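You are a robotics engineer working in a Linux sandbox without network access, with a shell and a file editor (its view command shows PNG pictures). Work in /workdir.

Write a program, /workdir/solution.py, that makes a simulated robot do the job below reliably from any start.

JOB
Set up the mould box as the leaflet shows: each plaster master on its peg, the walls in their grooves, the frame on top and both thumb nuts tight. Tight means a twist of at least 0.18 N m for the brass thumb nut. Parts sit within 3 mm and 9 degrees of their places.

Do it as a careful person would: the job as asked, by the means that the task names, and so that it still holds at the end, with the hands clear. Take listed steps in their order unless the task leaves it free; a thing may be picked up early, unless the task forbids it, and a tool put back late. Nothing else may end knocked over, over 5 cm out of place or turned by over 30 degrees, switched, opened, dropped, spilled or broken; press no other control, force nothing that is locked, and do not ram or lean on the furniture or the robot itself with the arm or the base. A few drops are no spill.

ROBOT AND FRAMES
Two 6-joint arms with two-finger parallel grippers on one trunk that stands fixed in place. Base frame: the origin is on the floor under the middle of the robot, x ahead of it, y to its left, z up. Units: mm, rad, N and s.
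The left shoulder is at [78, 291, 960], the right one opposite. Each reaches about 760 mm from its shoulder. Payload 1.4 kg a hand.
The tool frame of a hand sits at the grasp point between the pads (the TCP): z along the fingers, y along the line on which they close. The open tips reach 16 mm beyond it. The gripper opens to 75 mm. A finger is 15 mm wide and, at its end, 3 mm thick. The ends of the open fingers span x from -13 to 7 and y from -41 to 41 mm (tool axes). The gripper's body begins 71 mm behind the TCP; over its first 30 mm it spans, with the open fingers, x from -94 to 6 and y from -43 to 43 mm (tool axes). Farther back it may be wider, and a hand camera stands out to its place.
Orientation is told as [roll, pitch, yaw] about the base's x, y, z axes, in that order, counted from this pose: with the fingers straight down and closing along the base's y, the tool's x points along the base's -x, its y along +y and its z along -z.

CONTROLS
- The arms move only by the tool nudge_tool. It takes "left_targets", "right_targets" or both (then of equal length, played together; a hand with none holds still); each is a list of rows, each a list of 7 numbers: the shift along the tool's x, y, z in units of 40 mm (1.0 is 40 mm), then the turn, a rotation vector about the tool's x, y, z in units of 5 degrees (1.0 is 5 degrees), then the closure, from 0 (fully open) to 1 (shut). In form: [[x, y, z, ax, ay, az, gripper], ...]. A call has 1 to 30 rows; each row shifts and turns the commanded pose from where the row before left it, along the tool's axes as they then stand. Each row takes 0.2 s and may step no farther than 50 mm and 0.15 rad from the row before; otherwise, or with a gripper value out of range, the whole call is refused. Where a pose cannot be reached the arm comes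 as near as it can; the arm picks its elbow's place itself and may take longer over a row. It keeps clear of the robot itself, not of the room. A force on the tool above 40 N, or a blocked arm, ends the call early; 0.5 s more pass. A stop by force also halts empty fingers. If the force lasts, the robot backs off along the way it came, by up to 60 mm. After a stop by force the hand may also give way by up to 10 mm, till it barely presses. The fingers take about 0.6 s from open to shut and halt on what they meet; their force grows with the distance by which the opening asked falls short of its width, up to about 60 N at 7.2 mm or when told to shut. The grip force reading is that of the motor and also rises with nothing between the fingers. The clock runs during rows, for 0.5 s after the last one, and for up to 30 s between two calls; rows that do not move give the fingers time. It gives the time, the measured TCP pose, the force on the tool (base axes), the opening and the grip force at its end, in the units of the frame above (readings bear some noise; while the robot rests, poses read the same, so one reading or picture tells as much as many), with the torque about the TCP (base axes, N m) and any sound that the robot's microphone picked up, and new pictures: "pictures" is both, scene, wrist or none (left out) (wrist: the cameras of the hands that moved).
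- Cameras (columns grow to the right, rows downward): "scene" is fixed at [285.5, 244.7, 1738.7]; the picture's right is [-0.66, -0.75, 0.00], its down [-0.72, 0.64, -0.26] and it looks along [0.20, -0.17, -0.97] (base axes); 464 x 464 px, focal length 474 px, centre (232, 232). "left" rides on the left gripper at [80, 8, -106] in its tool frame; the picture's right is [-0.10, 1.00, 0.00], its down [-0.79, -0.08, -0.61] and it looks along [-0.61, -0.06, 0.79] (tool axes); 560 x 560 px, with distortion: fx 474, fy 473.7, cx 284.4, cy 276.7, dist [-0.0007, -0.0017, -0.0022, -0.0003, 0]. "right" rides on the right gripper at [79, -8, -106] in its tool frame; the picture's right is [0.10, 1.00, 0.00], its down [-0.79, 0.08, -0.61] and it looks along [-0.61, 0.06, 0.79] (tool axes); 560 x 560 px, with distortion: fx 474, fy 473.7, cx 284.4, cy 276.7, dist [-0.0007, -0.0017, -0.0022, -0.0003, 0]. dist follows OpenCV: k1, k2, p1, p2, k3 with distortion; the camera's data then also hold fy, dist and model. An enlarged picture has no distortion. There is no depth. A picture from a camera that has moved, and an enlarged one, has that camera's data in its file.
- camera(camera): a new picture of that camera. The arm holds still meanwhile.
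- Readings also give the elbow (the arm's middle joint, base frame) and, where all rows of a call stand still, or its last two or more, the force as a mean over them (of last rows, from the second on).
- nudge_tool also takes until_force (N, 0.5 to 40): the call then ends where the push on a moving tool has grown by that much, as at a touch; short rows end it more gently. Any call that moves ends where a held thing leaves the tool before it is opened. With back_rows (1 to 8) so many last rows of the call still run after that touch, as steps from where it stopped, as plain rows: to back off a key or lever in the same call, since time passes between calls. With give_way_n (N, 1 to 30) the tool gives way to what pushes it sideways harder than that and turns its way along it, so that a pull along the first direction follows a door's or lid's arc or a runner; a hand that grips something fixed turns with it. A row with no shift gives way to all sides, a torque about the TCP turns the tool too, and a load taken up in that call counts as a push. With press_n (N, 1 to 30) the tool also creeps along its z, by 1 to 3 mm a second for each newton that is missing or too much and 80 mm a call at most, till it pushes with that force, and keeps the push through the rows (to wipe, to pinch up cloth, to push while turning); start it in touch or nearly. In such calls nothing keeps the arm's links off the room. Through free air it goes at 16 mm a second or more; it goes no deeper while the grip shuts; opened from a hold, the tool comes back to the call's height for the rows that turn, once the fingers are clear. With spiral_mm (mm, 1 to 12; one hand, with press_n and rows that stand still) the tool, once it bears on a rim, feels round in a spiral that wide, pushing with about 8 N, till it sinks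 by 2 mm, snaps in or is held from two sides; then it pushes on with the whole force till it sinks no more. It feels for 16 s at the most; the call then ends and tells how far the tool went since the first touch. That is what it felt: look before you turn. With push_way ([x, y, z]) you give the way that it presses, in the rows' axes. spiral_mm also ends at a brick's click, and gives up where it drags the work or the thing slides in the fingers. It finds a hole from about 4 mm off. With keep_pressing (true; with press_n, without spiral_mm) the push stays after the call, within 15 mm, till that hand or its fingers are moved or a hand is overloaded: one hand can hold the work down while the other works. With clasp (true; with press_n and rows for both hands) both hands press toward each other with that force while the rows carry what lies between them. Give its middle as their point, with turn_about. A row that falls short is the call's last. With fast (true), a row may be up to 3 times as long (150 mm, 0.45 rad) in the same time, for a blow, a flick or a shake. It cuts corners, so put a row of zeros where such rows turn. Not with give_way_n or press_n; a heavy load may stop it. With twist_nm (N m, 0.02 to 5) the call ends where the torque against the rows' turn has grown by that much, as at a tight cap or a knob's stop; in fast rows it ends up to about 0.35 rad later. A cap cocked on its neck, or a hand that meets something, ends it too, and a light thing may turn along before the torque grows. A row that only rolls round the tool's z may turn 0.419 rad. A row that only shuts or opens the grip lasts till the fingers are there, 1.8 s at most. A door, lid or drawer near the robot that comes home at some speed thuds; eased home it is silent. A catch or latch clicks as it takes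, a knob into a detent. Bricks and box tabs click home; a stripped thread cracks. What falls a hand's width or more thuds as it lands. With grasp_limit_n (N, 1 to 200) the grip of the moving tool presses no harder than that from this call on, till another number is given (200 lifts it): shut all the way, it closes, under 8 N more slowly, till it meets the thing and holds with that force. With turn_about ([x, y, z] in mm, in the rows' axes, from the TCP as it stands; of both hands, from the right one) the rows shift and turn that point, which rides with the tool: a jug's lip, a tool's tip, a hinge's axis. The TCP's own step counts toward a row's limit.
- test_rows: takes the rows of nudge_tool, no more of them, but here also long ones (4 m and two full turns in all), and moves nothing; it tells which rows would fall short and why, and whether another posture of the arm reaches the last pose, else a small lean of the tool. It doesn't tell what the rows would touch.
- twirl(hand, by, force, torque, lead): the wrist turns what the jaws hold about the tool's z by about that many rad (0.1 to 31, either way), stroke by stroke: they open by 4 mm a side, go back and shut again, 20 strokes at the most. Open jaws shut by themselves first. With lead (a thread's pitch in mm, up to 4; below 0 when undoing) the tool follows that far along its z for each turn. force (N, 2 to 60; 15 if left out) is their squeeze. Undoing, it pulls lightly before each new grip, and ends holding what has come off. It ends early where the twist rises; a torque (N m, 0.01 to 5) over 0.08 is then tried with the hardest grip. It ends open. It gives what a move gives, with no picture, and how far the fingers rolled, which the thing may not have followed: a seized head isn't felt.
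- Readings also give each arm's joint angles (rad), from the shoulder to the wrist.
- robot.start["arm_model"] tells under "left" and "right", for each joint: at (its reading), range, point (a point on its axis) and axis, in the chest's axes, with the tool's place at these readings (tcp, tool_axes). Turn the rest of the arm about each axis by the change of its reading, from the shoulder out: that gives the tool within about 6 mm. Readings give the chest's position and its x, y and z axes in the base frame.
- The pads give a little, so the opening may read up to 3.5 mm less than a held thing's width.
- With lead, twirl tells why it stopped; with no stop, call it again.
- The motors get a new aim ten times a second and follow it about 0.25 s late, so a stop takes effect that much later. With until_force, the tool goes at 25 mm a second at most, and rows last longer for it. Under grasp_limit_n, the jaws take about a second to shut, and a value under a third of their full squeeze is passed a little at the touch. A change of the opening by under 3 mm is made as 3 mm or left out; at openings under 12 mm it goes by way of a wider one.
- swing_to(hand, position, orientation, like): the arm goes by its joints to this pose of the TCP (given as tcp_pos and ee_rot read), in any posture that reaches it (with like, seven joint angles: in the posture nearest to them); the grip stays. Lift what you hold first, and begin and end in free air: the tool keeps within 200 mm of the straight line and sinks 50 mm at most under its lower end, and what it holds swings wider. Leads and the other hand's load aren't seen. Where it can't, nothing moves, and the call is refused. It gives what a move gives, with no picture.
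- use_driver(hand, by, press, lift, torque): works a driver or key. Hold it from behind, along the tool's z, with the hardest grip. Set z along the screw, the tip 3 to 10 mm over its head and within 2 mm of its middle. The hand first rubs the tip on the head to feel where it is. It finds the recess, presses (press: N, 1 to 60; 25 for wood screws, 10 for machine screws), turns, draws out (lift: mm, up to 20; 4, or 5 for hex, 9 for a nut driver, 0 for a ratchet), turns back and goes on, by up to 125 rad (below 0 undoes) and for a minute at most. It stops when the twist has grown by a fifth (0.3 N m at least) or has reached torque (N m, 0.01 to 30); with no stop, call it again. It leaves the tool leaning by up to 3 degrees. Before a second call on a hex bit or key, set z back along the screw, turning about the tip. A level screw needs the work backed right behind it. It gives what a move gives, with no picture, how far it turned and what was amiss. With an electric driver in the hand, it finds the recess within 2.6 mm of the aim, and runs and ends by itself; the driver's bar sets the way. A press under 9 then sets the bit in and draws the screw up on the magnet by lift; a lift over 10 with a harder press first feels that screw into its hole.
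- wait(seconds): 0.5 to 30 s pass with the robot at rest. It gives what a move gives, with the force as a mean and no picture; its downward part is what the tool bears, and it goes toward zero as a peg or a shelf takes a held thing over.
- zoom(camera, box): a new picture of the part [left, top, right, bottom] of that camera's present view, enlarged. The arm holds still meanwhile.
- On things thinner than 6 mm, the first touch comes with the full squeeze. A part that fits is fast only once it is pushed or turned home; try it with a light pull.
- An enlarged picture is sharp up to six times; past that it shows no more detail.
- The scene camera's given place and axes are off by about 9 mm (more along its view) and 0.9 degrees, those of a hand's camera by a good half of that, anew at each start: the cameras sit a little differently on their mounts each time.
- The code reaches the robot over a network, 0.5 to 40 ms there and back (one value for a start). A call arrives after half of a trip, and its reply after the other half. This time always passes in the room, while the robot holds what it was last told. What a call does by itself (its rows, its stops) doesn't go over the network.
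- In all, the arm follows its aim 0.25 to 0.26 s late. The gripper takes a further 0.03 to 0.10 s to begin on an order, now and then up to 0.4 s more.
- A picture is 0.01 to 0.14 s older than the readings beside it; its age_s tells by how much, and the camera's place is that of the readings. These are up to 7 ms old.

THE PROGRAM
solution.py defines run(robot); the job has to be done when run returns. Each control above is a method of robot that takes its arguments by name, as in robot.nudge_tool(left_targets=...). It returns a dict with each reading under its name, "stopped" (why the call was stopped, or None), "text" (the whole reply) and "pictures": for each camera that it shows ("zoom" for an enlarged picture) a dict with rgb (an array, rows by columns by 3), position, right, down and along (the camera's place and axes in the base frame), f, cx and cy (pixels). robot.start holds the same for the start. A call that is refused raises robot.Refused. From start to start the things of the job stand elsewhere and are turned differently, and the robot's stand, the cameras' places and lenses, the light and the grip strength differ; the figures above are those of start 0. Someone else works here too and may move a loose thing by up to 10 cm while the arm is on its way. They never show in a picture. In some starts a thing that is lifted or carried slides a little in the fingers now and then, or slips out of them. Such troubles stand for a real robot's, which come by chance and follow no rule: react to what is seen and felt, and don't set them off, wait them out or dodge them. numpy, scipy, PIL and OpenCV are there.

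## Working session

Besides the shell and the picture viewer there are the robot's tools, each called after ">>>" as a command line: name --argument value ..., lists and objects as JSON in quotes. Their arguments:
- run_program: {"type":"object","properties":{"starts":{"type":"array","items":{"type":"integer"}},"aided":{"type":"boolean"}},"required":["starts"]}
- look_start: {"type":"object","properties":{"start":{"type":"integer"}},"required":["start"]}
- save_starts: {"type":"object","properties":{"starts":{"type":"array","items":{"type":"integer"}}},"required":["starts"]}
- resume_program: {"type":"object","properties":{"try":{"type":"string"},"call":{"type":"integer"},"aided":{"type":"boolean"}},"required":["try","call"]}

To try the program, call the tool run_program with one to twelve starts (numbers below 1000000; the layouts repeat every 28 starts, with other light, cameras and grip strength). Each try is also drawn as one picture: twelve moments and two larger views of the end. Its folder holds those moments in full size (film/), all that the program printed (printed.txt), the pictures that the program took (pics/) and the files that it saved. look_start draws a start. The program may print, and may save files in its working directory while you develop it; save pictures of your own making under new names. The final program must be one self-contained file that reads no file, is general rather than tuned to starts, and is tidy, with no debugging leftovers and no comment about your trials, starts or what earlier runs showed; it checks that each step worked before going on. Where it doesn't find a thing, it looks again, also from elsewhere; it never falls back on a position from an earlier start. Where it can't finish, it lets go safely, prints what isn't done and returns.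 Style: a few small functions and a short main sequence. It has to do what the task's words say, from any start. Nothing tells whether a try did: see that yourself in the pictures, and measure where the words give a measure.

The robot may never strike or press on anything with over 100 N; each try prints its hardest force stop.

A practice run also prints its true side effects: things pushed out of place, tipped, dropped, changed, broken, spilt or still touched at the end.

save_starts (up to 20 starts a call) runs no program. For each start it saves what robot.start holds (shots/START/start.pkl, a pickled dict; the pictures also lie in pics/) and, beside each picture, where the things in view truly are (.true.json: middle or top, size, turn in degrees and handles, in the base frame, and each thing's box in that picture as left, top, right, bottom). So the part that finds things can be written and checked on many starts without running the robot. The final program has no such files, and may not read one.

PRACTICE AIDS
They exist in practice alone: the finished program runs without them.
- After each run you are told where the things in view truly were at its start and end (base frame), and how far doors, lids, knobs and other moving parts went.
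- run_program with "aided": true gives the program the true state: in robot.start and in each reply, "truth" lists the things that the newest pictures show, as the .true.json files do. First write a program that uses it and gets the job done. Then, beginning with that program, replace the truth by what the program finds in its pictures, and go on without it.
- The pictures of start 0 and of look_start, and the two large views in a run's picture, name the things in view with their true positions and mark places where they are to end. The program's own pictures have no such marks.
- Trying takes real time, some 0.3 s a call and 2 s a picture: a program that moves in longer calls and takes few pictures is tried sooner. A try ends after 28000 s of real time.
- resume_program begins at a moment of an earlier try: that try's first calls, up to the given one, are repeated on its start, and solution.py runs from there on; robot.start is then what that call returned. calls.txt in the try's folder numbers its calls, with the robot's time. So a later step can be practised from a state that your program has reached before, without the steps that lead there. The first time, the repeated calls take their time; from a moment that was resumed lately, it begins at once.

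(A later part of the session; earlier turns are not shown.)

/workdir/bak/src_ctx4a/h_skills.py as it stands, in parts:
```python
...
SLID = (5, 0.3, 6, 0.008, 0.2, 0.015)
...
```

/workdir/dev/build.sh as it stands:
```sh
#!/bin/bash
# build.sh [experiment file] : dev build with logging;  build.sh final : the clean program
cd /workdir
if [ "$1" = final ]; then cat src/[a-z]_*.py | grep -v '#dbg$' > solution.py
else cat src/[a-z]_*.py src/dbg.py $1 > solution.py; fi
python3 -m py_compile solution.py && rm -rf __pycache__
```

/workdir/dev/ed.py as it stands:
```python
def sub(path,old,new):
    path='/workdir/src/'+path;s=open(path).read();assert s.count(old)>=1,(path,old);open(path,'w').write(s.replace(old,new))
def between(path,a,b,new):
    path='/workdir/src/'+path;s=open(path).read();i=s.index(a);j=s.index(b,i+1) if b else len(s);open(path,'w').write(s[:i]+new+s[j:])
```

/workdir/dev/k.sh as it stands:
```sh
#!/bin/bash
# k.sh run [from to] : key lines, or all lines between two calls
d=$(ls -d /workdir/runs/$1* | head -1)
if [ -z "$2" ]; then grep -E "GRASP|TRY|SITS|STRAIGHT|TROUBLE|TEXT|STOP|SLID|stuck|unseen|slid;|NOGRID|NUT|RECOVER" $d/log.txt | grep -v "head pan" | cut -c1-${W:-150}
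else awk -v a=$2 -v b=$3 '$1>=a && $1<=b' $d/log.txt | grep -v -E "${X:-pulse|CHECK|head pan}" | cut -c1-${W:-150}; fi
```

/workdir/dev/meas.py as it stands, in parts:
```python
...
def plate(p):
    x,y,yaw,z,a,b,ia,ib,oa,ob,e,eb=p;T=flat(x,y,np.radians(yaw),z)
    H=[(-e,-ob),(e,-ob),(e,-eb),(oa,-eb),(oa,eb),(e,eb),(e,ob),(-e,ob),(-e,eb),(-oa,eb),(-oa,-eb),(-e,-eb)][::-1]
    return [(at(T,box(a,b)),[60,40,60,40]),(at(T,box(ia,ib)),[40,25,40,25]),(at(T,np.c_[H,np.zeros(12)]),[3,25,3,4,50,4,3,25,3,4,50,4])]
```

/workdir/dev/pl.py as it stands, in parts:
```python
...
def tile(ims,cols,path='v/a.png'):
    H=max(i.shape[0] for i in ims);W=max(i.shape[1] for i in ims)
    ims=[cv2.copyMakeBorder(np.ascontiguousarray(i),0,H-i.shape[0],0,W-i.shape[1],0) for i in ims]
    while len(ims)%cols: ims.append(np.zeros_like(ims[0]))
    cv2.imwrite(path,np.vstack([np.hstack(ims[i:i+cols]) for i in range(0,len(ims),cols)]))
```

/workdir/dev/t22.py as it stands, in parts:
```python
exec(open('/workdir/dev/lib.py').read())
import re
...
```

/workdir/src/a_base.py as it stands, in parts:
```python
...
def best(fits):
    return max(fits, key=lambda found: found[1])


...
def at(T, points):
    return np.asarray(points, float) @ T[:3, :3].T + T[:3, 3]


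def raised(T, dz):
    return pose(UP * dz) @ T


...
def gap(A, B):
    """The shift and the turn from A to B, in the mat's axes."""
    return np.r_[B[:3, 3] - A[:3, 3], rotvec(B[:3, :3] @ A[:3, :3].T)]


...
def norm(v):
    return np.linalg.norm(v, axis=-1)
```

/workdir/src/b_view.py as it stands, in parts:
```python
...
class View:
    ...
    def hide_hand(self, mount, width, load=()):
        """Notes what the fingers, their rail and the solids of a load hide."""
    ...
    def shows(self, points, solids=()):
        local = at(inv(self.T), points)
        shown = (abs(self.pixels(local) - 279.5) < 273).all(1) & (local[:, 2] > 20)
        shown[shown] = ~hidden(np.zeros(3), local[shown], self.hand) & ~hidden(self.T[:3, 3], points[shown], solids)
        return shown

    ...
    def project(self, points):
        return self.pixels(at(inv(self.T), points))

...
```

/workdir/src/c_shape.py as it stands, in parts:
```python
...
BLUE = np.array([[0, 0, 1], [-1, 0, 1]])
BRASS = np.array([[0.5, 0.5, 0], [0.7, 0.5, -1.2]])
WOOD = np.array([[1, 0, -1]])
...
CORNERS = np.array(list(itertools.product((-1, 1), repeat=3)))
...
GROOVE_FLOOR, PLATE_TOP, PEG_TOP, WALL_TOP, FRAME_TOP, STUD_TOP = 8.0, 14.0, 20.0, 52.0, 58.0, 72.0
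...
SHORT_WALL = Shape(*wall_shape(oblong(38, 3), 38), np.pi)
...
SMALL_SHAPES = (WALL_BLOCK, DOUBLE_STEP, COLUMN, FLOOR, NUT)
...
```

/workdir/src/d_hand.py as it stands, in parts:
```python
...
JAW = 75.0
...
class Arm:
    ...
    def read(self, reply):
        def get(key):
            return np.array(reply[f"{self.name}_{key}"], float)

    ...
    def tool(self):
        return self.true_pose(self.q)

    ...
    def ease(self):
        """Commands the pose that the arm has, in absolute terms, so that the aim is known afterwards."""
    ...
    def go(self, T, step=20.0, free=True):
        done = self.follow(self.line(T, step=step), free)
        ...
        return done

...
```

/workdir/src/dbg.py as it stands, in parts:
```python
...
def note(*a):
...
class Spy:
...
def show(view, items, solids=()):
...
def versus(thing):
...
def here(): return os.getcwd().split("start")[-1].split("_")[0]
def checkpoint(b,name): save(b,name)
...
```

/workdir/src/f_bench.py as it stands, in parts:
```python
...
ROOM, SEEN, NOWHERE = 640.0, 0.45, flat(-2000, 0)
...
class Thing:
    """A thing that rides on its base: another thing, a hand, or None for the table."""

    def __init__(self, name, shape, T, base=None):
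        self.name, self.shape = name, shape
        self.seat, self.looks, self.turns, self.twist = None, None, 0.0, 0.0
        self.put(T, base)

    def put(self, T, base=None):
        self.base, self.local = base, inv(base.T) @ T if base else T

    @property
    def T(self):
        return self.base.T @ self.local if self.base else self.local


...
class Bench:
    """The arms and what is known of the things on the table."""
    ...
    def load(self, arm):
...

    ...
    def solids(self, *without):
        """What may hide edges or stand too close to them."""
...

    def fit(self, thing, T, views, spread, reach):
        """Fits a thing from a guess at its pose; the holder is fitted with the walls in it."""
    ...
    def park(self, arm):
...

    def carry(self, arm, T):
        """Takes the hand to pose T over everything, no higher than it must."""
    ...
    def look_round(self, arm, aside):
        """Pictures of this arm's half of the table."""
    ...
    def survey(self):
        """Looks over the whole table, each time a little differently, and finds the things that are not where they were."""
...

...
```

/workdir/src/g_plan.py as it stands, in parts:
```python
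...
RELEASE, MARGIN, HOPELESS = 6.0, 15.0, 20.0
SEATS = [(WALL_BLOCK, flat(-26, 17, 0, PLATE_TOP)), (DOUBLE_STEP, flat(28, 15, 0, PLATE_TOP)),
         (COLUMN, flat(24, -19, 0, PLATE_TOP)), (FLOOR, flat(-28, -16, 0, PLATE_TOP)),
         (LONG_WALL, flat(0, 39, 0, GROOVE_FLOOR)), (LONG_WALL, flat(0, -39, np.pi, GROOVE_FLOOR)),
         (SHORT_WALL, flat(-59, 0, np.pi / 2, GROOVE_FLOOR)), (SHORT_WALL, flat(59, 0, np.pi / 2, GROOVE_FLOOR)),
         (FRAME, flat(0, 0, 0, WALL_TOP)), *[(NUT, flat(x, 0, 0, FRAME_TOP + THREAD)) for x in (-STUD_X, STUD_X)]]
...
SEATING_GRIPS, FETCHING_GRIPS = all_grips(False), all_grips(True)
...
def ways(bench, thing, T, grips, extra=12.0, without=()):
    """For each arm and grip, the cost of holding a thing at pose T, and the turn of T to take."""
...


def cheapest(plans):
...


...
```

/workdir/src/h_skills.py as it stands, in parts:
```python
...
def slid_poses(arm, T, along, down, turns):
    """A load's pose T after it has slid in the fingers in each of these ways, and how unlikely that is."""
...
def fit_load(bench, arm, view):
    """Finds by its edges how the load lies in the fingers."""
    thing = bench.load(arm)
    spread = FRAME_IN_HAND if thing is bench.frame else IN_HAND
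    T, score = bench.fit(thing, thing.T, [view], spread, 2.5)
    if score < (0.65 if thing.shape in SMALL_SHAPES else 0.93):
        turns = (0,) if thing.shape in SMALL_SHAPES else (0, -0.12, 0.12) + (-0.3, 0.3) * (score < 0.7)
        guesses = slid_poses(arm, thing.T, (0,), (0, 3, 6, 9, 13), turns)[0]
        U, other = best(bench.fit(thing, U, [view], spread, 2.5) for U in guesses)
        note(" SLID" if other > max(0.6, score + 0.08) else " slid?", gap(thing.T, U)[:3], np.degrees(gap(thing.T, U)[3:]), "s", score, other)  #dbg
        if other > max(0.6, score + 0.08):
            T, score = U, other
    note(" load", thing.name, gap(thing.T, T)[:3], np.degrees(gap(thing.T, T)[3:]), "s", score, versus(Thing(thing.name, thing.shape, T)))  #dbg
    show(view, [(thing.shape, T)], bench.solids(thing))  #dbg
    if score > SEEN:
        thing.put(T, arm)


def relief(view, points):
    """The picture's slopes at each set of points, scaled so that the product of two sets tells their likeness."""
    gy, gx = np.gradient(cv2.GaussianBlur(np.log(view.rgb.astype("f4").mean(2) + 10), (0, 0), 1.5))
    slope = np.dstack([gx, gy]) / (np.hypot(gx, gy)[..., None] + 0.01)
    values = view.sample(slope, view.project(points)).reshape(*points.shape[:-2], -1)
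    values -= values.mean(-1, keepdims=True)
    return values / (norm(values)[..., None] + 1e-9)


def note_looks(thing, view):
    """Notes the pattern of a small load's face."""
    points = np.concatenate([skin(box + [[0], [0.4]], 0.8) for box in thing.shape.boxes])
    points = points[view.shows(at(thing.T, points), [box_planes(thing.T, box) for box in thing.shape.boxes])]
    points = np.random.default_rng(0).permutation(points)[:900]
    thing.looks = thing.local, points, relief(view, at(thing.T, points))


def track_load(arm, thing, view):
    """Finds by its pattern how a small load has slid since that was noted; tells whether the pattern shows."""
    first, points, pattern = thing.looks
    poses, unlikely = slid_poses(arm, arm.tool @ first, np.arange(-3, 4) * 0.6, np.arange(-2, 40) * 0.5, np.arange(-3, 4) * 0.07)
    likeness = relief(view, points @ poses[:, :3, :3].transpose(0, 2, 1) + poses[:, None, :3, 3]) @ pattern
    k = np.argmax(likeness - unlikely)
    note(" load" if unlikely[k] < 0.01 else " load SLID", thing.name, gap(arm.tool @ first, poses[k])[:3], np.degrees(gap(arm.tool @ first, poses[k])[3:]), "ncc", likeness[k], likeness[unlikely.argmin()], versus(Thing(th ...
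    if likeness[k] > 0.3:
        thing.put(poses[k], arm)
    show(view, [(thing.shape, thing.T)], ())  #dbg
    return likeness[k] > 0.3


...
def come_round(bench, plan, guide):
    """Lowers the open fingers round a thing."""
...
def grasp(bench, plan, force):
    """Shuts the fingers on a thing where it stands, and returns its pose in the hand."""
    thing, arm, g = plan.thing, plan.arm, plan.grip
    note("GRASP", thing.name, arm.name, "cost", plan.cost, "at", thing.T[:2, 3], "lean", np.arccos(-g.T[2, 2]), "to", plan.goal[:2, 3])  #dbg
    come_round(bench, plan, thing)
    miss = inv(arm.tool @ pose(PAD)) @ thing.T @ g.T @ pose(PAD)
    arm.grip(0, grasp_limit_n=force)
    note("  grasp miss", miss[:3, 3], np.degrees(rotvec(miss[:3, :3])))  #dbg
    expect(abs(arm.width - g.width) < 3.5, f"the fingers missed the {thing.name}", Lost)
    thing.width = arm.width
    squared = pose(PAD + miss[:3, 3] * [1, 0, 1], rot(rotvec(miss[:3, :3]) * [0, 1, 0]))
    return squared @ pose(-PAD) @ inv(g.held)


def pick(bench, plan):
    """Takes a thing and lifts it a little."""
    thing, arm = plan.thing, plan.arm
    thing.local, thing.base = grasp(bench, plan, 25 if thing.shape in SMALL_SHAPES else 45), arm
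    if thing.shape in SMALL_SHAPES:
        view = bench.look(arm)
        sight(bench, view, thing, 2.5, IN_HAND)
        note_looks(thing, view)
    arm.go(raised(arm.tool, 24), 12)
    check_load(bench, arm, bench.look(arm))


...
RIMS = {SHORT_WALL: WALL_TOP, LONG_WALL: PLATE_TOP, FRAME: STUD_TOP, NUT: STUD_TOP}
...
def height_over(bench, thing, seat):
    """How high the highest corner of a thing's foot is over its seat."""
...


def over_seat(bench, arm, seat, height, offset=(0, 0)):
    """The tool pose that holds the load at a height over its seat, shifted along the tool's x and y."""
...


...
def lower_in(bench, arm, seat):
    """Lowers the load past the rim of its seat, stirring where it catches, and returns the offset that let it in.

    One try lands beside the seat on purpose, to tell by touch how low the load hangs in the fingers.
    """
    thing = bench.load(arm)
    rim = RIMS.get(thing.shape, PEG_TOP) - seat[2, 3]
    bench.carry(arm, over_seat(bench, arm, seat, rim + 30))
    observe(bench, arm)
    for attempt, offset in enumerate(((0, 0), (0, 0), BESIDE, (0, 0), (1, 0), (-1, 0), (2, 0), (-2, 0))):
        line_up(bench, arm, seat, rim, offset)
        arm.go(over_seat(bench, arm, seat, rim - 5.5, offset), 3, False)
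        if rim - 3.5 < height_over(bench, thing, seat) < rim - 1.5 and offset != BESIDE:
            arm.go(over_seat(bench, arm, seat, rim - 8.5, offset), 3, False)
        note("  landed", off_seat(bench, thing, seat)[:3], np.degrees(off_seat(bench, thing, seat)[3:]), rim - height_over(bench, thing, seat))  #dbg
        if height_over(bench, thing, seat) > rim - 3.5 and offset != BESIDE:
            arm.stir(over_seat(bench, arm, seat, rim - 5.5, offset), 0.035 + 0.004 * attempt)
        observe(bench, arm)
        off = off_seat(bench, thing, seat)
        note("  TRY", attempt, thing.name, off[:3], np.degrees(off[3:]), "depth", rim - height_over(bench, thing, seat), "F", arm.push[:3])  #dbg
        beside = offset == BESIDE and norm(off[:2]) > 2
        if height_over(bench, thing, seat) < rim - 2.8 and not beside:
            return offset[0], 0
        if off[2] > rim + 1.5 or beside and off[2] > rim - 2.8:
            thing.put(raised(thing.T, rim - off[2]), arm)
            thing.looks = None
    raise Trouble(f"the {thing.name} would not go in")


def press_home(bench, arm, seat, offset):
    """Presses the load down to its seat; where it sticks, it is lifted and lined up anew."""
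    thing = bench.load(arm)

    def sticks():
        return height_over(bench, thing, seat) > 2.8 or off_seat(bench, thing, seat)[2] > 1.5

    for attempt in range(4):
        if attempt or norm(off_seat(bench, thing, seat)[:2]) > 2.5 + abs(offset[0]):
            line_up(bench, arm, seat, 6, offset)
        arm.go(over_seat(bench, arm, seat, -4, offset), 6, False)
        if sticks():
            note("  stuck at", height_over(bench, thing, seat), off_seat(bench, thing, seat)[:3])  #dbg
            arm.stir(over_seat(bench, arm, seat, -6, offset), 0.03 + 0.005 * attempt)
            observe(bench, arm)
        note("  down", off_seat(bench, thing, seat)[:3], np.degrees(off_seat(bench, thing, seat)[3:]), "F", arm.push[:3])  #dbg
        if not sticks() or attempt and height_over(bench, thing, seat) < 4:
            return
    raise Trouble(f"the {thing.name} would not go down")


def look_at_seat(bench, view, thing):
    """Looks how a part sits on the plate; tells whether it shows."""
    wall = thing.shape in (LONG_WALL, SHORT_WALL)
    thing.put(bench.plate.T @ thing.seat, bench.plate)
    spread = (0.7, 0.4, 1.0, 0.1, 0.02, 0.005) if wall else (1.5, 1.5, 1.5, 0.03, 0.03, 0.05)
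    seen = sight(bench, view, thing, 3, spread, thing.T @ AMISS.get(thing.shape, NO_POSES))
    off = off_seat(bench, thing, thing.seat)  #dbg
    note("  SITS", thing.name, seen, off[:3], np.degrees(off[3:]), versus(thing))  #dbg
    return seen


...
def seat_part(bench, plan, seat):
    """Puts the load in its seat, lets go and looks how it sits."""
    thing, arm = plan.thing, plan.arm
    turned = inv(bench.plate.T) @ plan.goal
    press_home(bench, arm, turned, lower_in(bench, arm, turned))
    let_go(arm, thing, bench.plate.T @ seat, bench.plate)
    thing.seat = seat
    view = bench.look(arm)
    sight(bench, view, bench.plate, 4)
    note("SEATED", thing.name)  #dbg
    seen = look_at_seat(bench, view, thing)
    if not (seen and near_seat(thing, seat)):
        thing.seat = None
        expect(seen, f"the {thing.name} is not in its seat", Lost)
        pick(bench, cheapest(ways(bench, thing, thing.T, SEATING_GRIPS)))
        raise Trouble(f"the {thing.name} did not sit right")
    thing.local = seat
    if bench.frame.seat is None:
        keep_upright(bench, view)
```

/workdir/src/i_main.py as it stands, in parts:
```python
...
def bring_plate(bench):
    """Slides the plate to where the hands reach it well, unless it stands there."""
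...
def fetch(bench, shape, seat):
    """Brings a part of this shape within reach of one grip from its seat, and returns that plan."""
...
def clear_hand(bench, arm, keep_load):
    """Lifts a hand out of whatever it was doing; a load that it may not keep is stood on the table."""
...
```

View /workdir/v/a.png

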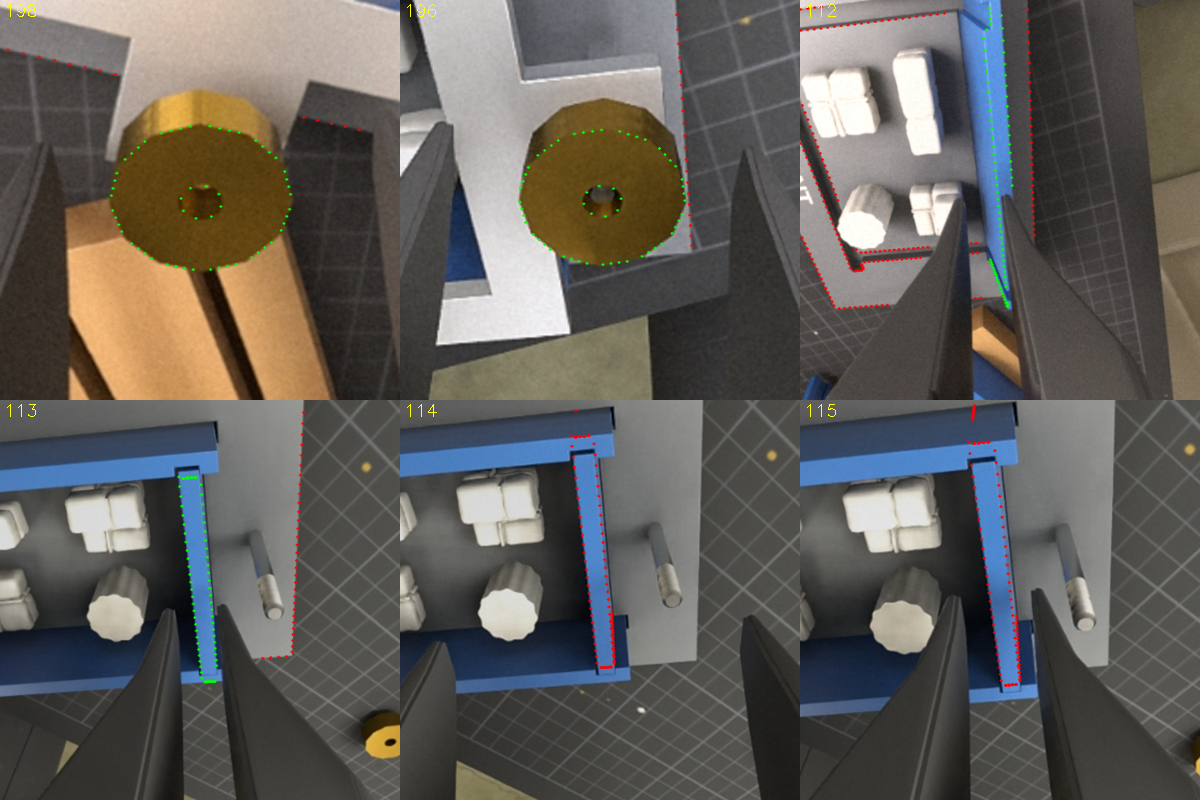

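```bash
cd /workdir; cat > /tmp/p4.py <<'E'
exec(open('/workdir/dev/ed.py').read())
sub('c_shape.py',"[0.7, 0.5, -1.2]])","[0.7, 0.5, -1.2], [0, 0.8, -1.4], [-0.2, -0.2, 0]])")
sub('f_bench.py',"self.seat, self.looks, self.turns, self.twist = None, None, 0.0, 0.0","self.seat, self.gripped, self.looks, self.turns, self.twist = None, None, None, 0.0, 0.0")
sub('f_bench.py','''    @property
    def T(self):
        return self.base.T''','''    def hold(self, T, arm):
        """Notes a pose in a hand from which later slides are measured."""
        self.put(T, arm)
        self.gripped, self.looks = self.local, None

    @property
    def T(self):
        return self.base.T''')
between('h_skills.py','''    T, score = bench.fit(thing, thing.T, [view], spread, 2.5)''','def relief(','''    first = arm.tool @ thing.gripped
    T, score = bench.fit(thing, first, [view], spread, 2.5)
    if score < (0.65 if thing.shape in SMALL_SHAPES else 0.93):
        turns = (0,) if thing.shape in SMALL_SHAPES else (0, -0.12, 0.12) + (-0.3, 0.3) * (score < 0.7)
        guesses = slid_poses(arm, thing.T, (0,), (0, 3, 6, 9, 13), turns)[0]
        U, other = best(bench.fit(thing, U, [view], spread, 2.5) for U in guesses)
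        note(" SLID" if other > max(0.6, score + 0.08) else " slid?", gap(thing.T, U)[:3], np.degrees(gap(thing.T, U)[3:]), "s", score, other)  #dbg
        if other > max(0.6, score + 0.08):
            T, score = U, other
    note(" load", thing.name, gap(thing.T, T)[:3], np.degrees(gap(thing.T, T)[3:]), "s", score, versus(Thing(thing.name, thing.shape, T)))  #dbg
    show(view, [(thing.shape, T)], bench.solids(thing))  #dbg
    if score > SEEN:
        (thing.hold if norm(gap(first, T) * [1, 1, 1, 40, 40, 40]) > 1.6 else thing.put)(T, arm)


''')
sub('h_skills.py',"    thing.looks = thing.local, points, relief(view, at(thing.T, points))","    thing.gripped, thing.looks = thing.local, (points, relief(view, at(thing.T, points)))")
sub('h_skills.py',"    first, points, pattern = thing.looks","    first, (points, pattern) = thing.gripped, thing.looks")
sub('h_skills.py',"    thing.local, thing.base = grasp(bench, plan, 25 if thing.shape in SMALL_SHAPES else 45), arm\n","    held = grasp(bench, plan, 25 if thing.shape in SMALL_SHAPES else 45)\n    thing.hold(arm.tool @ held, arm)\n")
sub('h_skills.py','''            thing.put(raised(thing.T, rim - off[2]), arm)
            thing.looks = None
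''','''            thing.hold(raised(thing.T, rim - off[2]), arm)
''')
sub('h_skills.py',"    come_round(bench, plan, thing)\n","    come_round(bench, plan, bench.plate if thing.shape is SHORT_WALL and thing.base is bench.plate else thing)\n")
sub('h_skills.py','''is lifted and lined up anew."""''','''is lifted and lined up anew.

    Tells whether it surely went all the way.
    """''')
sub('h_skills.py','''height_over(bench, thing, seat) < 4:
            return
''','''height_over(bench, thing, seat) < 4:
            return not sticks()
''')
sub('h_skills.py',"def look_at_seat(bench, view, thing):","def look_at_seat(bench, view, thing, home=True):")
sub('h_skills.py',"(0.7, 0.4, 1.0, 0.1, 0.02, 0.005) if wall","(0.4, 0.4, 0.2 if home else 1.0, 0.1, 0.01, 0.005) if wall")
sub('h_skills.py',"    press_home(bench, arm, turned, lower_in","    home = press_home(bench, arm, turned, lower_in")
sub('h_skills.py',"    seen = look_at_seat(bench, view, thing)\n","    seen = look_at_seat(bench, view, thing, home)\n")
sub('h_skills.py',"cheapest(ways(bench, thing, thing.T, SEATING_GRIPS)))","cheapest(ways(bench, thing, thing.T, SEATING_GRIPS, RELEASE)))")
E
python3 /tmp/p4.py; ls runs/043_start67/film runs/037_start57/film | head -30; python3 - <<'E'
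import pickle,glob
for R in ('043_start67','037_start57','035_start47','035_start40','032_start13','029_start13','022_start7'):
    fs=sorted(glob.glob(f'/workdir/runs/{R}/v*.pkl'))[-18:]
    last={}
    for f in fs:
        for t in pickle.load(open(f,'rb')).get('truth') or []:
            if t.get('tilt',0) and t['tilt']>5: last[t['name']]=(f[-7:-4],{k:v for k,v in t.items() if k in('centre','tilt','yaw','foot_top_z','size')})
    print(R,last)
E
```

```text
runs/037_start57/film:
00_0s.png
01_37s.png
02_63s.png
03_129s.png
04_198s.png
05_281s.png
06_348s.png
07_479s.png
08_659s.png
09_869s.png
10_964s.png
11_1075s.png

runs/043_start67/film:
00_0s.png
01_37s.png
02_64s.png
03_133s.png
04_180s.png
05_259s.png
06_325s.png
07_450s.png
08_561s.png
09_790s.png
10_923s.png
11_1044s.png
043_start67 {'brass thumb nut': ('183', {'centre': [397.0, 175.0, 754.0], 'size': [27.0, 27.0, 15.0], 'yaw': 60.0, 'tilt': 90, 'foot_top_z': [737.0, 770.0]})}
037_start57 {'brass thumb nut': ('187', {'centre': [347.0, 66.0, 750.0], 'size': [27.0, 27.0, 15.0], 'yaw': 92.0, 'tilt': 31, 'foot_top_z': [735.0, 766.0]})}
035_start47 {'brass thumb nut': ('186', {'centre': [332.0, 103.0, 754.0], 'size': [27.0, 27.0, 15.0], 'yaw': -143.0, 'tilt': 90, 'foot_top_z': [735.0, 772.0]})}
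035_start40 {'double step master': ('124', {'centre': [338.0, 198.0, 759.0], 'size': [25.0, 25.0, 22.0], 'yaw': 40.0, 'tilt': 8, 'foot_top_z': [747.0, 772.0]})}
032_start13 {'grooved mould plate': ('016', {'centre': [243.0, 76.0, 776.0], 'size': [196.0, 124.0, 72.0], 'yaw': -142.0, 'tilt': 9, 'foot_top_z': [722.0, 830.0]}), 'wall block master': ('016', {'centre': [275.0, 78.0, 768.0], 'size': [38.0, 13.0, 19.0], 'yaw': -142.0, 'tilt': 9, 'foot_top_z': [756.0, 781.0]}), 'floor square master': ('016', {'centre': [257.0, 106.0, 762.0], 'size': [25.0, 25.0, 12.0], 'yaw': -143.0, 'tilt': 9, 'foot_top_z': [753.0, 771.0]}), 'long mould wall': ('016', {'centre': [220.0, 107.0, 766.0], 'size': [136.0, 6.0, 44.0], 'yaw': 38.0, 'tilt': 9, 'foot_top_z': [735.0, 796.0]}), 'short mould wall': ('016', {'centre': [197.0, 40.0, 762.0], 'size': [76.0, 6.0, 44.0], 'yaw': 127.0, 'tilt': 9, 'foot_top_z': [736.0, 788.0]}), 'clamping frame': ('016', {'centre': [239.0, 75.0, 794.0], 'size': [184.0, 92.0, 6.0], 'yaw': -142.0, 'tilt': 9, 'foot_top_z': [775.0, 813.0]}), 'brass thumb nut': ('016', {'centre': [302.0, 125.0, 814.0], 'size': [27.0, 27.0, 15.0], 'yaw': -127.0, 'tilt': 9, 'foot_top_z': [804.0, 825.0]})}
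029_start13 {'clamping frame': ('011', {'centre': [332.0, 105.0, 803.0], 'size': [184.0, 92.0, 6.0], 'yaw': -54.0, 'tilt': 7, 'foot_top_z': [789.0, 818.0]})}
022_start7 {'long mould wall': ('131', {'centre': [387.0, 53.0, 770.0], 'size': [136.0, 6.0, 44.0], 'yaw': 128.0, 'tilt': 13, 'foot_top_z': [748.0, 792.0]})}
```

```bash
cd /workdir; cat > dev/t24.py <<'E'
# crops round a true place in the last survey's views: run x y z ...
exec(open('/workdir/dev/lib.py').read())
ims=[]
for a in sys.argv[1:]:
    r,*p=a.split(':');P=np.array(p,float)+[-12.3,15.3,0];R='/workdir/runs/'+r;n=len(glob.glob(R+'/v*.pkl'))
    vs=[load(R,k) for k in range(n-18,n)]
    for v in vs: v.hide_hand(v.d['mount'],v.width)
    vs=sorted([v for v in vs if v.shows(P+CORNERS*12).all()],key=lambda v:norm(v.T[:3,3]-P))[:5]
    for v in vs:
        c=v.project(P[None])[0];b=int(110*v.f/norm(v.T[:3,3]-P)/2)
        im=cv2.resize(cv2.getRectSubPix(v.rgb[:,:,::-1].copy(),(2*b,2*b),tuple(c)),(240,240),interpolation=cv2.INTER_CUBIC);cv2.putText(im,str(v.n),(4,16),0,.55,(0,255,255),1);ims.append(im)
    ims+=[np.zeros((240,240,3),'u1')]*(5-len(vs))
tile(ims,5)
E
python3 dev/t24.py 043_start67:397:175:754 037_start57:347:66:750 035_start47:332:103:754 035_start40:338:198:759; grep -E "GRASP|TROUBLE|found|TEXT" runs/035_start40/log.txt | sed -n 7,40p | cut -c1-110
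```

```text
62 GRASP plate left cost 14.21 at (452.7,156.5) lean 0.0 to (400,100)
81 GRASP wall block right cost 5.54 at (550.3,-33) lean 0.45 to (456,-220)
103 GRASP wall block right cost 3.49 at (453.3,-219.2) lean 0.0 to (373.1,102.4)
116 TEXT nudge_tool ['stopped in row 6 (right hand): the held thing left the tool; the commanded pose is now t
117 TROUBLE the right hand lost its load or met something
181  found wall block 0.46 T[192.1,380.0,-14.5 y-1 t0]
181  found double step 0.83 T[0.6,-0.4,0.0 y-2 t0]
181  found column 0.93 T[1.4,-0.2,0.0 y4 t0]
181  found floor square 0.85 T[0.8,0.1,0.0 y1 t0]
181  found thumb nut 0.94 T[0.6,0.0,0.5 y-14 t0]
181  found thumb nut 0.58 T[0.8,-0.0,0.5 y-15 t0]
181 GRASP double step left cost 3.96 at (377.3,304.9) lean 0.0 to (328,212)
203 TROUBLE a part is out of reach
266  found wall block 0.32 T[8.8,14.2,-14.5 y1 t0]
266  found double step 0.84 T[1.2,0.3,0.0 y0 t0]
266  found column 0.91 T[1.4,-0.2,0.0 y-11 t0]
266  found floor square 0.84 T[0.8,0.1,0.0 y1 t0]
266  found thumb nut 0.57 T[0.7,-0.1,0.5 y-14 t0]
266  found thumb nut 0.93 T[0.6,0.1,0.5 y-15 t0]
266 GRASP wall block right cost 10.05 at (463.5,-104.5) lean 0.62 to (440,-220)
290 GRASP wall block right cost 3.48 at (440.2,-222.1) lean 0.0 to (373,102.4)
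293 TROUBLE the wall block is not where it was
355  found wall block 0.87 T[1.0,-0.7,0.5 y0 t0]
355  found double step 0.82 T[1.3,0.3,0.0 y1 t0]
355  found column 0.9 T[1.4,-0.3,0.0 y8 t0]
355  found floor square 0.84 T[0.9,0.1,0.0 y1 t0]
355  found thumb nut 0.94 T[0.6,0.1,0.5 y-14 t0]
355  found thumb nut 0.92 T[0.6,0.2,0.5 y-14 t0]
355 GRASP wall block right cost 3.48 at (425.7,-249.4) lean 0.0 to (373,102.4)
382 GRASP double step left cost 3.09 at (331,210.6) lean 0.0 to (415,136.2)
477 TROUBLE the double step would not go in
```

View /workdir/v/a.png

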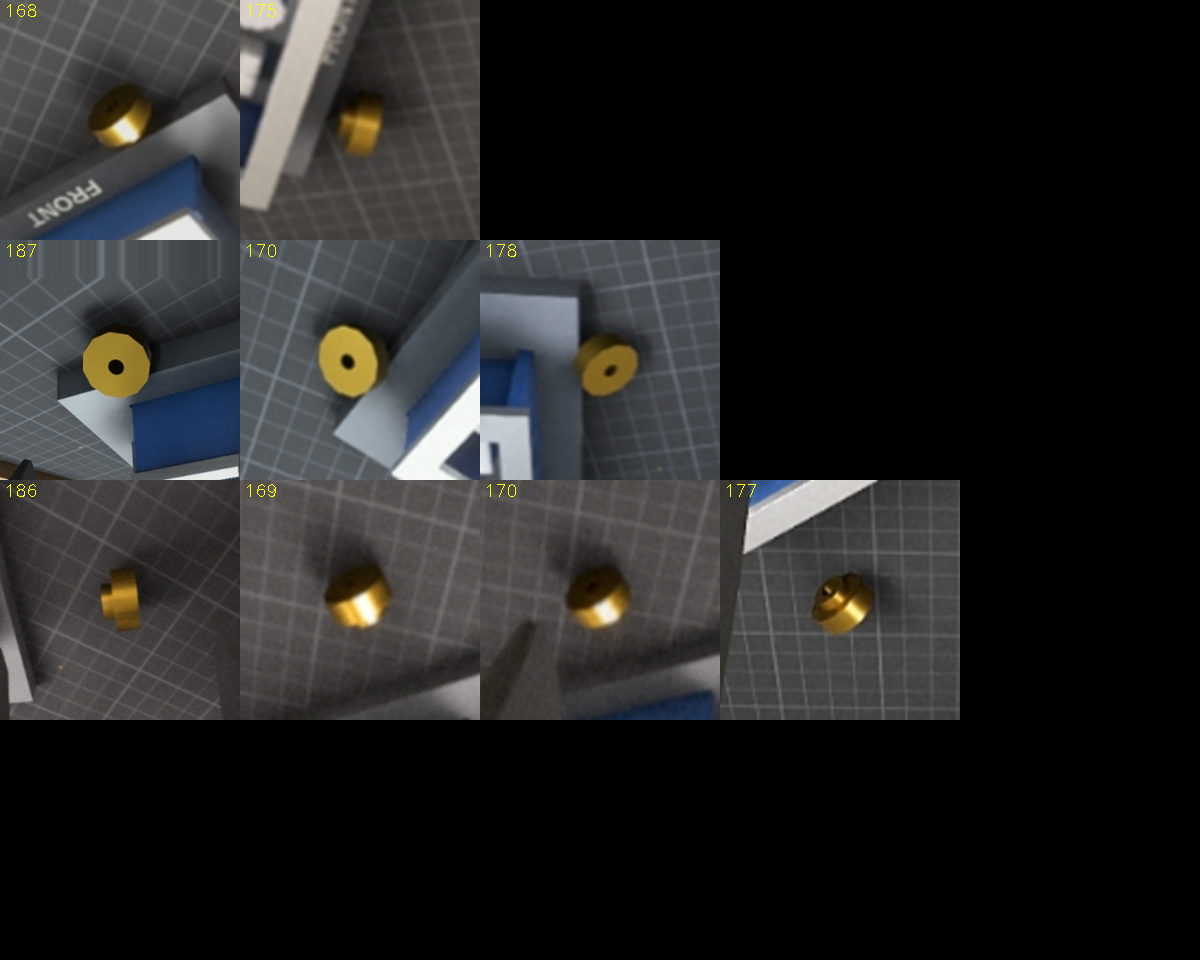

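```bash
cd /workdir; cat > dev/e20.py <<'E'
def let_slip(b, arm, T, k):
    rows = arm.rows
    def cut(aims):
        r = rows(aims); j = min(k, len(r) - 5)
        for row in r[j:]: row[6] = float(1 - (arm.width + 4) / JAW)
        return r[:j + 4]
    arm.rows = cut
    try: b.carry(arm, T)
    except Trouble: pass
    del arm.rows
    arm.closure = float(1 - (arm.width + 8) / JAW); arm.ease()
def run(robot):
    robot = Spy(robot); b = Bench(robot); b.survey(); bring_plate(b)
    r = np.random.default_rng(int(here()))
    for k in [0, 1, 2, 3, 9, 10, 4, 6, 8]:
        shape, seat = SEATS[k]
        try:
            plan = fetch(b, shape, seat); pick(b, plan); arm, t = plan.arm, plan.thing
            turned = inv(b.plate.T) @ plan.goal; rim = RIMS.get(shape, PEG_TOP) - seat[2, 3]
            let_slip(b, arm, over_seat(b, arm, turned, rim + 30), int(r.integers(2, 8)))
            t.put(NOWHERE); at_ = arm.tool[:3, 3] - [-12.3, 15.3, 0]
            arm.go(raised(arm.tool, 80)); b.park(arm); robot.camera(camera="scene")
            key = {"long wall": "long mould", "short wall": "short mould", "frame": "clamping"}.get(t.name, t.name)
            note("DROP", t.name, at_.round(), [(u["centre"], u.get("tilt"), u.get("yaw")) for u in robot.truth if key in u["name"]])
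        except Trouble as e:
            note("TROUBLE", str(e))
            for arm in b.arms: clear_hand(b, arm, False)
    b.look_round(b.left, 0); b.look_round(b.right, 0); checkpoint(b, "dropped")
E
dev/build.sh dev/e20.py
```

```text
(no output)
```

>>> run_program --starts '[0,3,10,15]' --aided true

```text
start 0: the program ran to its end; ended at 550 s after 356 calls; force stops 0; side effects: none; picture: runs/044_start0/film.png
truly, at the start (base frame, mm): grooved mould plate middle [491.0, 125.0, 776.0], turned 0.0 degrees; wall block master middle [362.0, 300.0, 749.0], turned -133.0 degrees; double step master middle [347.0, 221.0, 751.0], turned -102.0 degrees; fluted column master middle [447.0, -43.0, 752.0], turned -168.0 degrees; floor square master middle [385.0, -92.0, 746.0], turned -52.0 degrees; long mould wall middle [581.0, 339.0, 767.0], turned -75.0 degrees; short mould wall middle [500.0, 318.0, 767.0], turned -75.0 degrees; long mould wall middle [540.0, 328.0, 767.0], turned -75.0 degrees; short mould wall middle [459.0, 307.0, 767.0], turned -75.0 degrees; clamping frame middle [510.0, -210.0, 757.0], turned -66.0 degrees; brass thumb nut middle [364.0, 26.0, 747.0], turned -3.0 degrees; brass thumb nut middle [513.0, -44.0, 747.0], turned 148.0 degrees; slotted parts holder middle [520.0, 323.0, 749.0], turned -75.0 degrees; ribbed parts rest middle [510.0, -210.0, 747.0], turned -66.0 degrees
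truly, at the end (base frame, mm): grooved mould plate middle [419.0, 125.0, 776.0], turned 0.0 degrees; wall block master middle [392.0, 216.0, 749.0], turned -160.0 degrees; double step master middle [358.0, 201.0, 751.0], turned -80.0 degrees; fluted column master middle [426.0, -20.0, 752.0], turned 167.0 degrees; floor square master middle [399.0, -65.0, 746.0], turned -45.0 degrees; long mould wall middle [581.0, 339.0, 767.0], turned -75.0 degrees; short mould wall middle [500.0, 318.0, 767.0], turned -75.0 degrees; long mould wall middle [540.0, 328.0, 767.0], turned -75.0 degrees; short mould wall middle [415.0, 295.0, 743.0], turned -75.0 degrees; clamping frame middle [512.0, -142.0, 751.0], turned -52.0 degrees; brass thumb nut middle [366.0, 36.0, 747.0], turned -5.0 degrees; brass thumb nut middle [401.0, -21.0, 747.0], turned 147.0 degrees; slotted parts holder middle [520.0, 323.0, 749.0], turned -75.0 degrees; ribbed parts rest middle [510.0, -210.0, 747.0], turned -66.0 degrees

start 3: the program ran to its end; ended at 472 s after 316 calls; force stops 0; side effects: none; picture: runs/044_start3/film.png
truly, at the start (base frame, mm): grooved mould plate middle [443.0, 191.0, 776.0], turned 80.0 degrees; wall block master middle [295.0, 494.0, 749.0], turned 9.0 degrees; double step master middle [255.0, 376.0, 751.0], turned -101.0 degrees; fluted column master middle [296.0, 314.0, 752.0], turned -6.0 degrees; floor square master middle [257.0, 131.0, 746.0], turned -66.0 degrees; long mould wall middle [488.0, 380.0, 767.0], turned -118.0 degrees; short mould wall middle [414.0, 420.0, 767.0], turned -118.0 degrees; long mould wall middle [451.0, 400.0, 767.0], turned -118.0 degrees; short mould wall middle [377.0, 439.0, 767.0], turned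 -118.0 degrees; clamping frame middle [430.0, -34.0, 757.0], turned -108.0 degrees; brass thumb nut middle [236.0, -36.0, 747.0], turned -171.0 degrees; brass thumb nut middle [315.0, 69.0, 747.0], turned 88.0 degrees; slotted parts holder middle [432.0, 410.0, 749.0], turned -118.0 degrees; ribbed parts rest middle [430.0, -34.0, 747.0], turned -108.0 degrees
truly, at the end (base frame, mm): grooved mould plate middle [443.0, 191.0, 776.0], turned 80.0 degrees; wall block master middle [334.0, 449.0, 747.0], turned 50.0 degrees; double step master middle [266.0, 381.0, 751.0], turned -94.0 degrees; fluted column master middle [370.0, 333.0, 752.0], turned -142.0 degrees; floor square master middle [272.0, 121.0, 746.0], turned -58.0 degrees; long mould wall middle [488.0, 380.0, 767.0], turned -118.0 degrees; short mould wall middle [412.0, 420.0, 767.0], turned -118.0 degrees; long mould wall middle [423.0, 382.0, 765.0], turned -126.0 degrees; short mould wall middle [390.0, 413.0, 781.0], turned -125.0 degrees; clamping frame middle [424.0, -29.0, 757.0], turned -108.0 degrees; brass thumb nut middle [343.0, 50.0, 747.0], turned -180.0 degrees; brass thumb nut middle [378.0, 77.0, 747.0], turned 107.0 degrees; slotted parts holder middle [432.0, 410.0, 749.0], turned -118.0 degrees

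start 10: the program ran to its end; ended at 570 s after 355 calls; force stops 0; side effects: none; picture: runs/044_start10/film.png
truly, at the start (base frame, mm): grooved mould plate middle [366.0, 143.0, 776.0], turned -146.0 degrees; wall block master middle [309.0, 325.0, 749.0], turned 121.0 degrees; double step master middle [364.0, 350.0, 751.0], turned 161.0 degrees; fluted column master middle [566.0, 110.0, 752.0], turned 65.0 degrees; floor square master middle [555.0, 49.0, 746.0], turned 152.0 degrees; long mould wall middle [550.0, 346.0, 767.0], turned -94.0 degrees; short mould wall middle [466.0, 351.0, 767.0], turned -94.0 degrees; long mould wall middle [508.0, 349.0, 767.0], turned -94.0 degrees; short mould wall middle [424.0, 354.0, 767.0], turned -94.0 degrees; clamping frame middle [488.0, -96.0, 757.0], turned -87.0 degrees; brass thumb nut middle [517.0, 204.0, 747.0], turned 96.0 degrees; brass thumb nut middle [396.0, -50.0, 747.0], turned 178.0 degrees; slotted parts holder middle [487.0, 350.0, 749.0], turned -94.0 degrees; ribbed parts rest middle [488.0, -96.0, 747.0], turned -87.0 degrees; leaflet middle [721.0, 73.0, 873.0], turned -91.0 degrees
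truly, at the end (base frame, mm): grooved mould plate middle [355.0, 104.0, 776.0], turned 153.0 degrees; wall block master middle [324.0, 297.0, 749.0], turned 103.0 degrees; double step master middle [316.0, 127.0, 765.0], turned 142.0 degrees; fluted column master middle [423.0, 203.0, 751.0], turned 73.0 degrees; floor square master middle [459.0, 206.0, 746.0], turned 160.0 degrees; long mould wall middle [550.0, 346.0, 767.0], turned -93.0 degrees; short mould wall middle [466.0, 351.0, 767.0], turned -93.0 degrees; long mould wall middle [510.0, 258.0, 755.0], turned -101.0 degrees; short mould wall middle [421.0, 322.0, 781.0], turned -109.0 degrees; clamping frame middle [457.0, -43.0, 755.0], turned -73.0 degrees; brass thumb nut middle [481.0, 128.0, 747.0], turned 87.0 degrees; brass thumb nut middle [348.0, 1.0, 747.0], turned 178.0 degrees; slotted parts holder middle [487.0, 350.0, 749.0], turned -93.0 degrees; ribbed parts rest middle [488.0, -96.0, 747.0], turned -87.0 degrees

start 15: the program ran to its end; ended at 744 s after 437 calls; force stops 0; side effects: none; picture: runs/044_start15/film.png
truly, at the start (base frame, mm): grooved mould plate middle [508.0, 93.0, 776.0], turned -91.0 degrees; wall block master middle [404.0, 90.0, 749.0], turned 133.0 degrees; double step master middle [361.0, 171.0, 751.0], turned 135.0 degrees; fluted column master middle [613.0, 145.0, 752.0], turned -90.0 degrees; floor square master middle [354.0, 96.0, 746.0], turned 70.0 degrees; long mould wall middle [493.0, 317.0, 767.0], turned -88.0 degrees; short mould wall middle [409.0, 314.0, 767.0], turned -88.0 degrees; long mould wall middle [451.0, 315.0, 767.0], turned -88.0 degrees; short mould wall middle [367.0, 312.0, 767.0], turned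 -88.0 degrees; clamping frame middle [529.0, -143.0, 757.0], turned -76.0 degrees; brass thumb nut middle [304.0, 90.0, 747.0], turned -28.0 degrees; brass thumb nut middle [387.0, 3.0, 747.0], turned 167.0 degrees; slotted parts holder middle [430.0, 314.0, 749.0], turned -88.0 degrees; ribbed parts rest middle [529.0, -143.0, 747.0], turned -76.0 degrees
truly, at the end (base frame, mm): grooved mould plate middle [354.0, -9.0, 776.0], turned -151.0 degrees; wall block master middle [407.0, 183.0, 749.0], turned 121.0 degrees; double step master middle [342.0, 166.0, 751.0], turned 160.0 degrees; fluted column master middle [468.0, 145.0, 752.0], turned -58.0 degrees; floor square master middle [355.0, 110.0, 746.0], turned 97.0 degrees; long mould wall middle [493.0, 317.0, 767.0], turned -88.0 degrees; short mould wall middle [409.0, 314.0, 767.0], turned -87.0 degrees; long mould wall middle [468.0, 316.0, 762.0], turned -88.0 degrees; short mould wall middle [303.0, 308.0, 743.0], turned -88.0 degrees; clamping frame middle [515.0, -129.0, 757.0], turned -71.0 degrees; brass thumb nut middle [310.0, 90.0, 747.0], turned -23.0 degrees; brass thumb nut middle [366.0, -142.0, 747.0], turned -95.0 degrees; slotted parts holder middle [430.0, 314.0, 749.0], turned -87.0 degrees; ribbed parts rest middle [529.0, -143.0, 747.0], turned -76.0 degrees
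```

```bash
cd /workdir; grep -h -E "DROP|TROUBLE" runs/044*/log.txt | cut -c1-150; for r in 035_start40:116 035_start47:674 037_start57:477 022_start7:411; do d=runs/${r%:*}; n=${r#*:}; grep -E "^ *($((n-2))|$((n-1))|$n)[ .:]" $d/calls.txt | cut -c1-150; done; n=$(grep "held thing" runs/043_start67/log.txt | cut -d' ' -f1); dev/k.sh 043_start67 $((n-4)) $((n+4))
```

```text
97 DROP wall block (389,143,812) [([392.0, 215.0, 749.0], 0, -160.0)]
117 DROP double step (450,138,813) [([358.0, 201.0, 751.0], 0, -80.0)]
142 DROP column (424,47,803) [([426.0, -20.0, 752.0], 0, 167.0)]
164 DROP floor square (397,115,814) [([400.0, -64.0, 746.0], 0, -45.0)]
186 DROP thumb nut (339,128,864) [([366.0, 36.0, 747.0], 0, -5.0), ([513.0, -44.0, 747.0], 0, 148.0)]
237 DROP thumb nut (501,138,862) [([366.0, 36.0, 747.0], 0, -5.0), ([401.0, -21.0, 747.0], 0, 147.0)]
259 DROP long wall (444,207,826) [([581.0, 339.0, 767.0], 0, -75.0), ([540.0, 328.0, 767.0], 0, -75.0)]
279 DROP short wall (354,121,873) [([500.0, 318.0, 767.0], 0, -75.0), ([415.0, 295.0, 743.0], 90, -75.0)]
300 DROP frame (338,123,850) [([512.0, -142.0, 751.0], 10, -52.0)]
98 DROP wall block (354,165,808) [([324.0, 297.0, 749.0], 0, 103.0)]
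119 DROP double step (317,95,811) [([316.0, 127.0, 765.0], 0, 142.0)]
161 DROP column (367,169,808) [([433.0, 205.0, 752.0], 0, 63.0)]
203 TROUBLE the fingers missed the floor square
228 DROP thumb nut (420,61,863) [([481.0, 128.0, 747.0], 0, 87.0), ([396.0, -50.0, 747.0], 0, 178.0)]
231 TROUBLE the thumb nut is not where it was
256 DROP long wall (345,91,825) [([552.0, 346.0, 767.0], 6, -94.0), ([510.0, 258.0, 755.0], 91, -101.0)]
277 DROP short wall (405,225,864) [([466.0, 351.0, 767.0], 0, -93.0), ([421.0, 322.0, 781.0], 0, -109.0)]
299 DROP frame (330,76,852) [([457.0, -43.0, 755.0], 6, -73.0)]
191 DROP wall block (388,14,802) [([407.0, 183.0, 749.0], 0, 121.0)]
214 DROP double step (327,-35,803) [([383.0, 117.0, 751.0], 0, 159.0)]
256 DROP column (361,44,804) [([468.0, 145.0, 752.0], 0, -58.0)]
279 DROP floor square (364,22,811) [([355.0, 110.0, 746.0], 0, 97.0)]
301 DROP thumb nut (363,60,833) [([310.0, 90.0, 747.0], 0, -23.0), ([371.0, -139.0, 747.0], 0, 165.0)]
321 DROP thumb nut (284,-51,859) [([310.0, 90.0, 747.0], 0, -23.0), ([366.0, -142.0, 747.0], 180, -95.0)]
339 DROP long wall (416,79,837) [([493.0, 317.0, 767.0], 2, -88.0), ([468.0, 315.0, 762.0], 90, -88.0)]
359 DROP short wall (401,110,869) [([409.0, 314.0, 767.0], 0, -87.0), ([303.0, 308.0, 743.0], 90, -88.0)]
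381 DROP frame (404,-71,840) [([515.0, -129.0, 757.0], 0, -71.0)]
84 DROP wall block (409,176,798) [([334.0, 449.0, 747.0], 90, 50.0)]
106 DROP double step (299,335,806) [([266.0, 381.0, 751.0], 0, -94.0)]
128 DROP column (336,277,832) [([370.0, 333.0, 752.0], 180, -142.0)]
150 DROP floor square (317,146,829) [([272.0, 121.0, 746.0], 0, -58.0)]
172 DROP thumb nut (430,119,859) [([236.0, -36.0, 747.0], 0, -171.0), ([378.0, 77.0, 747.0], 0, 107.0)]
193 DROP thumb nut (457,281,862) [([343.0, 50.0, 747.0], 0, -180.0), ([378.0, 77.0, 747.0], 0, 107.0)]
214 DROP long wall (411,267,841) [([488.0, 380.0, 767.0], 0, -118.0), ([423.0, 382.0, 765.0], 90, -126.0)]
236 DROP short wall (425,131,855) [([412.0, 420.0, 767.0], 6, -118.0), ([390.0, 413.0, 781.0], 0, -125.0)]
258 DROP frame (407,199,853) [([424.0, -29.0, 757.0], 0, -108.0)]
114 182.9 s nudge_tool
115 182.9 s camera
116 185.8 s nudge_tool
672 980.2 s nudge_tool
673 980.3 s camera
674 982.9 s nudge_tool
475 713.4 s nudge_tool
476 713.4 s camera
477 718.7 s nudge_tool
409 660.2 s nudge_tool
410 660.2 s camera
411 663.3 s nudge_tool
422  grip 0 -> 25.6 25.4
422   grasp miss (0.5,1.4,0.2) (-0.4,0.3,-0.1)
423  VIEW 114  (0.2,0.4,0.2)
423  sight thumb nut (-0.1,-0.3,0) (0.3,-0.1,0) s 0.97 T[0.3,1.2,-0.3 y-15 t0]
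424  go (1.2,-0.6,1.5) (0,3,1,0,0,0)
425  VIEW 115  (0,-0.3,-0.2)
425  load thumb nut (0,0,0.5) (0,0,0) ncc 0.74 0.73 T[1.0,0.6,0.6 y-15 t0]
426 TEXT nudge_tool ['stopped in row 5 (left hand): the held thing left the tool; the commanded pose is now the measured one']
426 STOP
427 TROUBLE the left hand lost its load or met something
429  grip 12.0 -> 12.0 0.0
430  go (-0.2,-0.1,0.2) (0,1,-1,0,0,0)
```

```bash
cd /workdir; python3 dev/t24.py 044_start3:370:333:752 044_start3:334:449:747 044_start15:366:-142:747 044_start10:423:203:751 044_start15:468:315:762 044_start3:410:400:770; python3 - <<'E'
import cv2,numpy as np
a=cv2.imread('/workdir/v/a.png');r=[a[i*240:(i+1)*240,:720] for i in range(6)]
cv2.imwrite('/workdir/v/a.png',np.vstack([np.hstack(r[i:i+2]) for i in (0,2,4)]))
E
```

```text
(no output)
```

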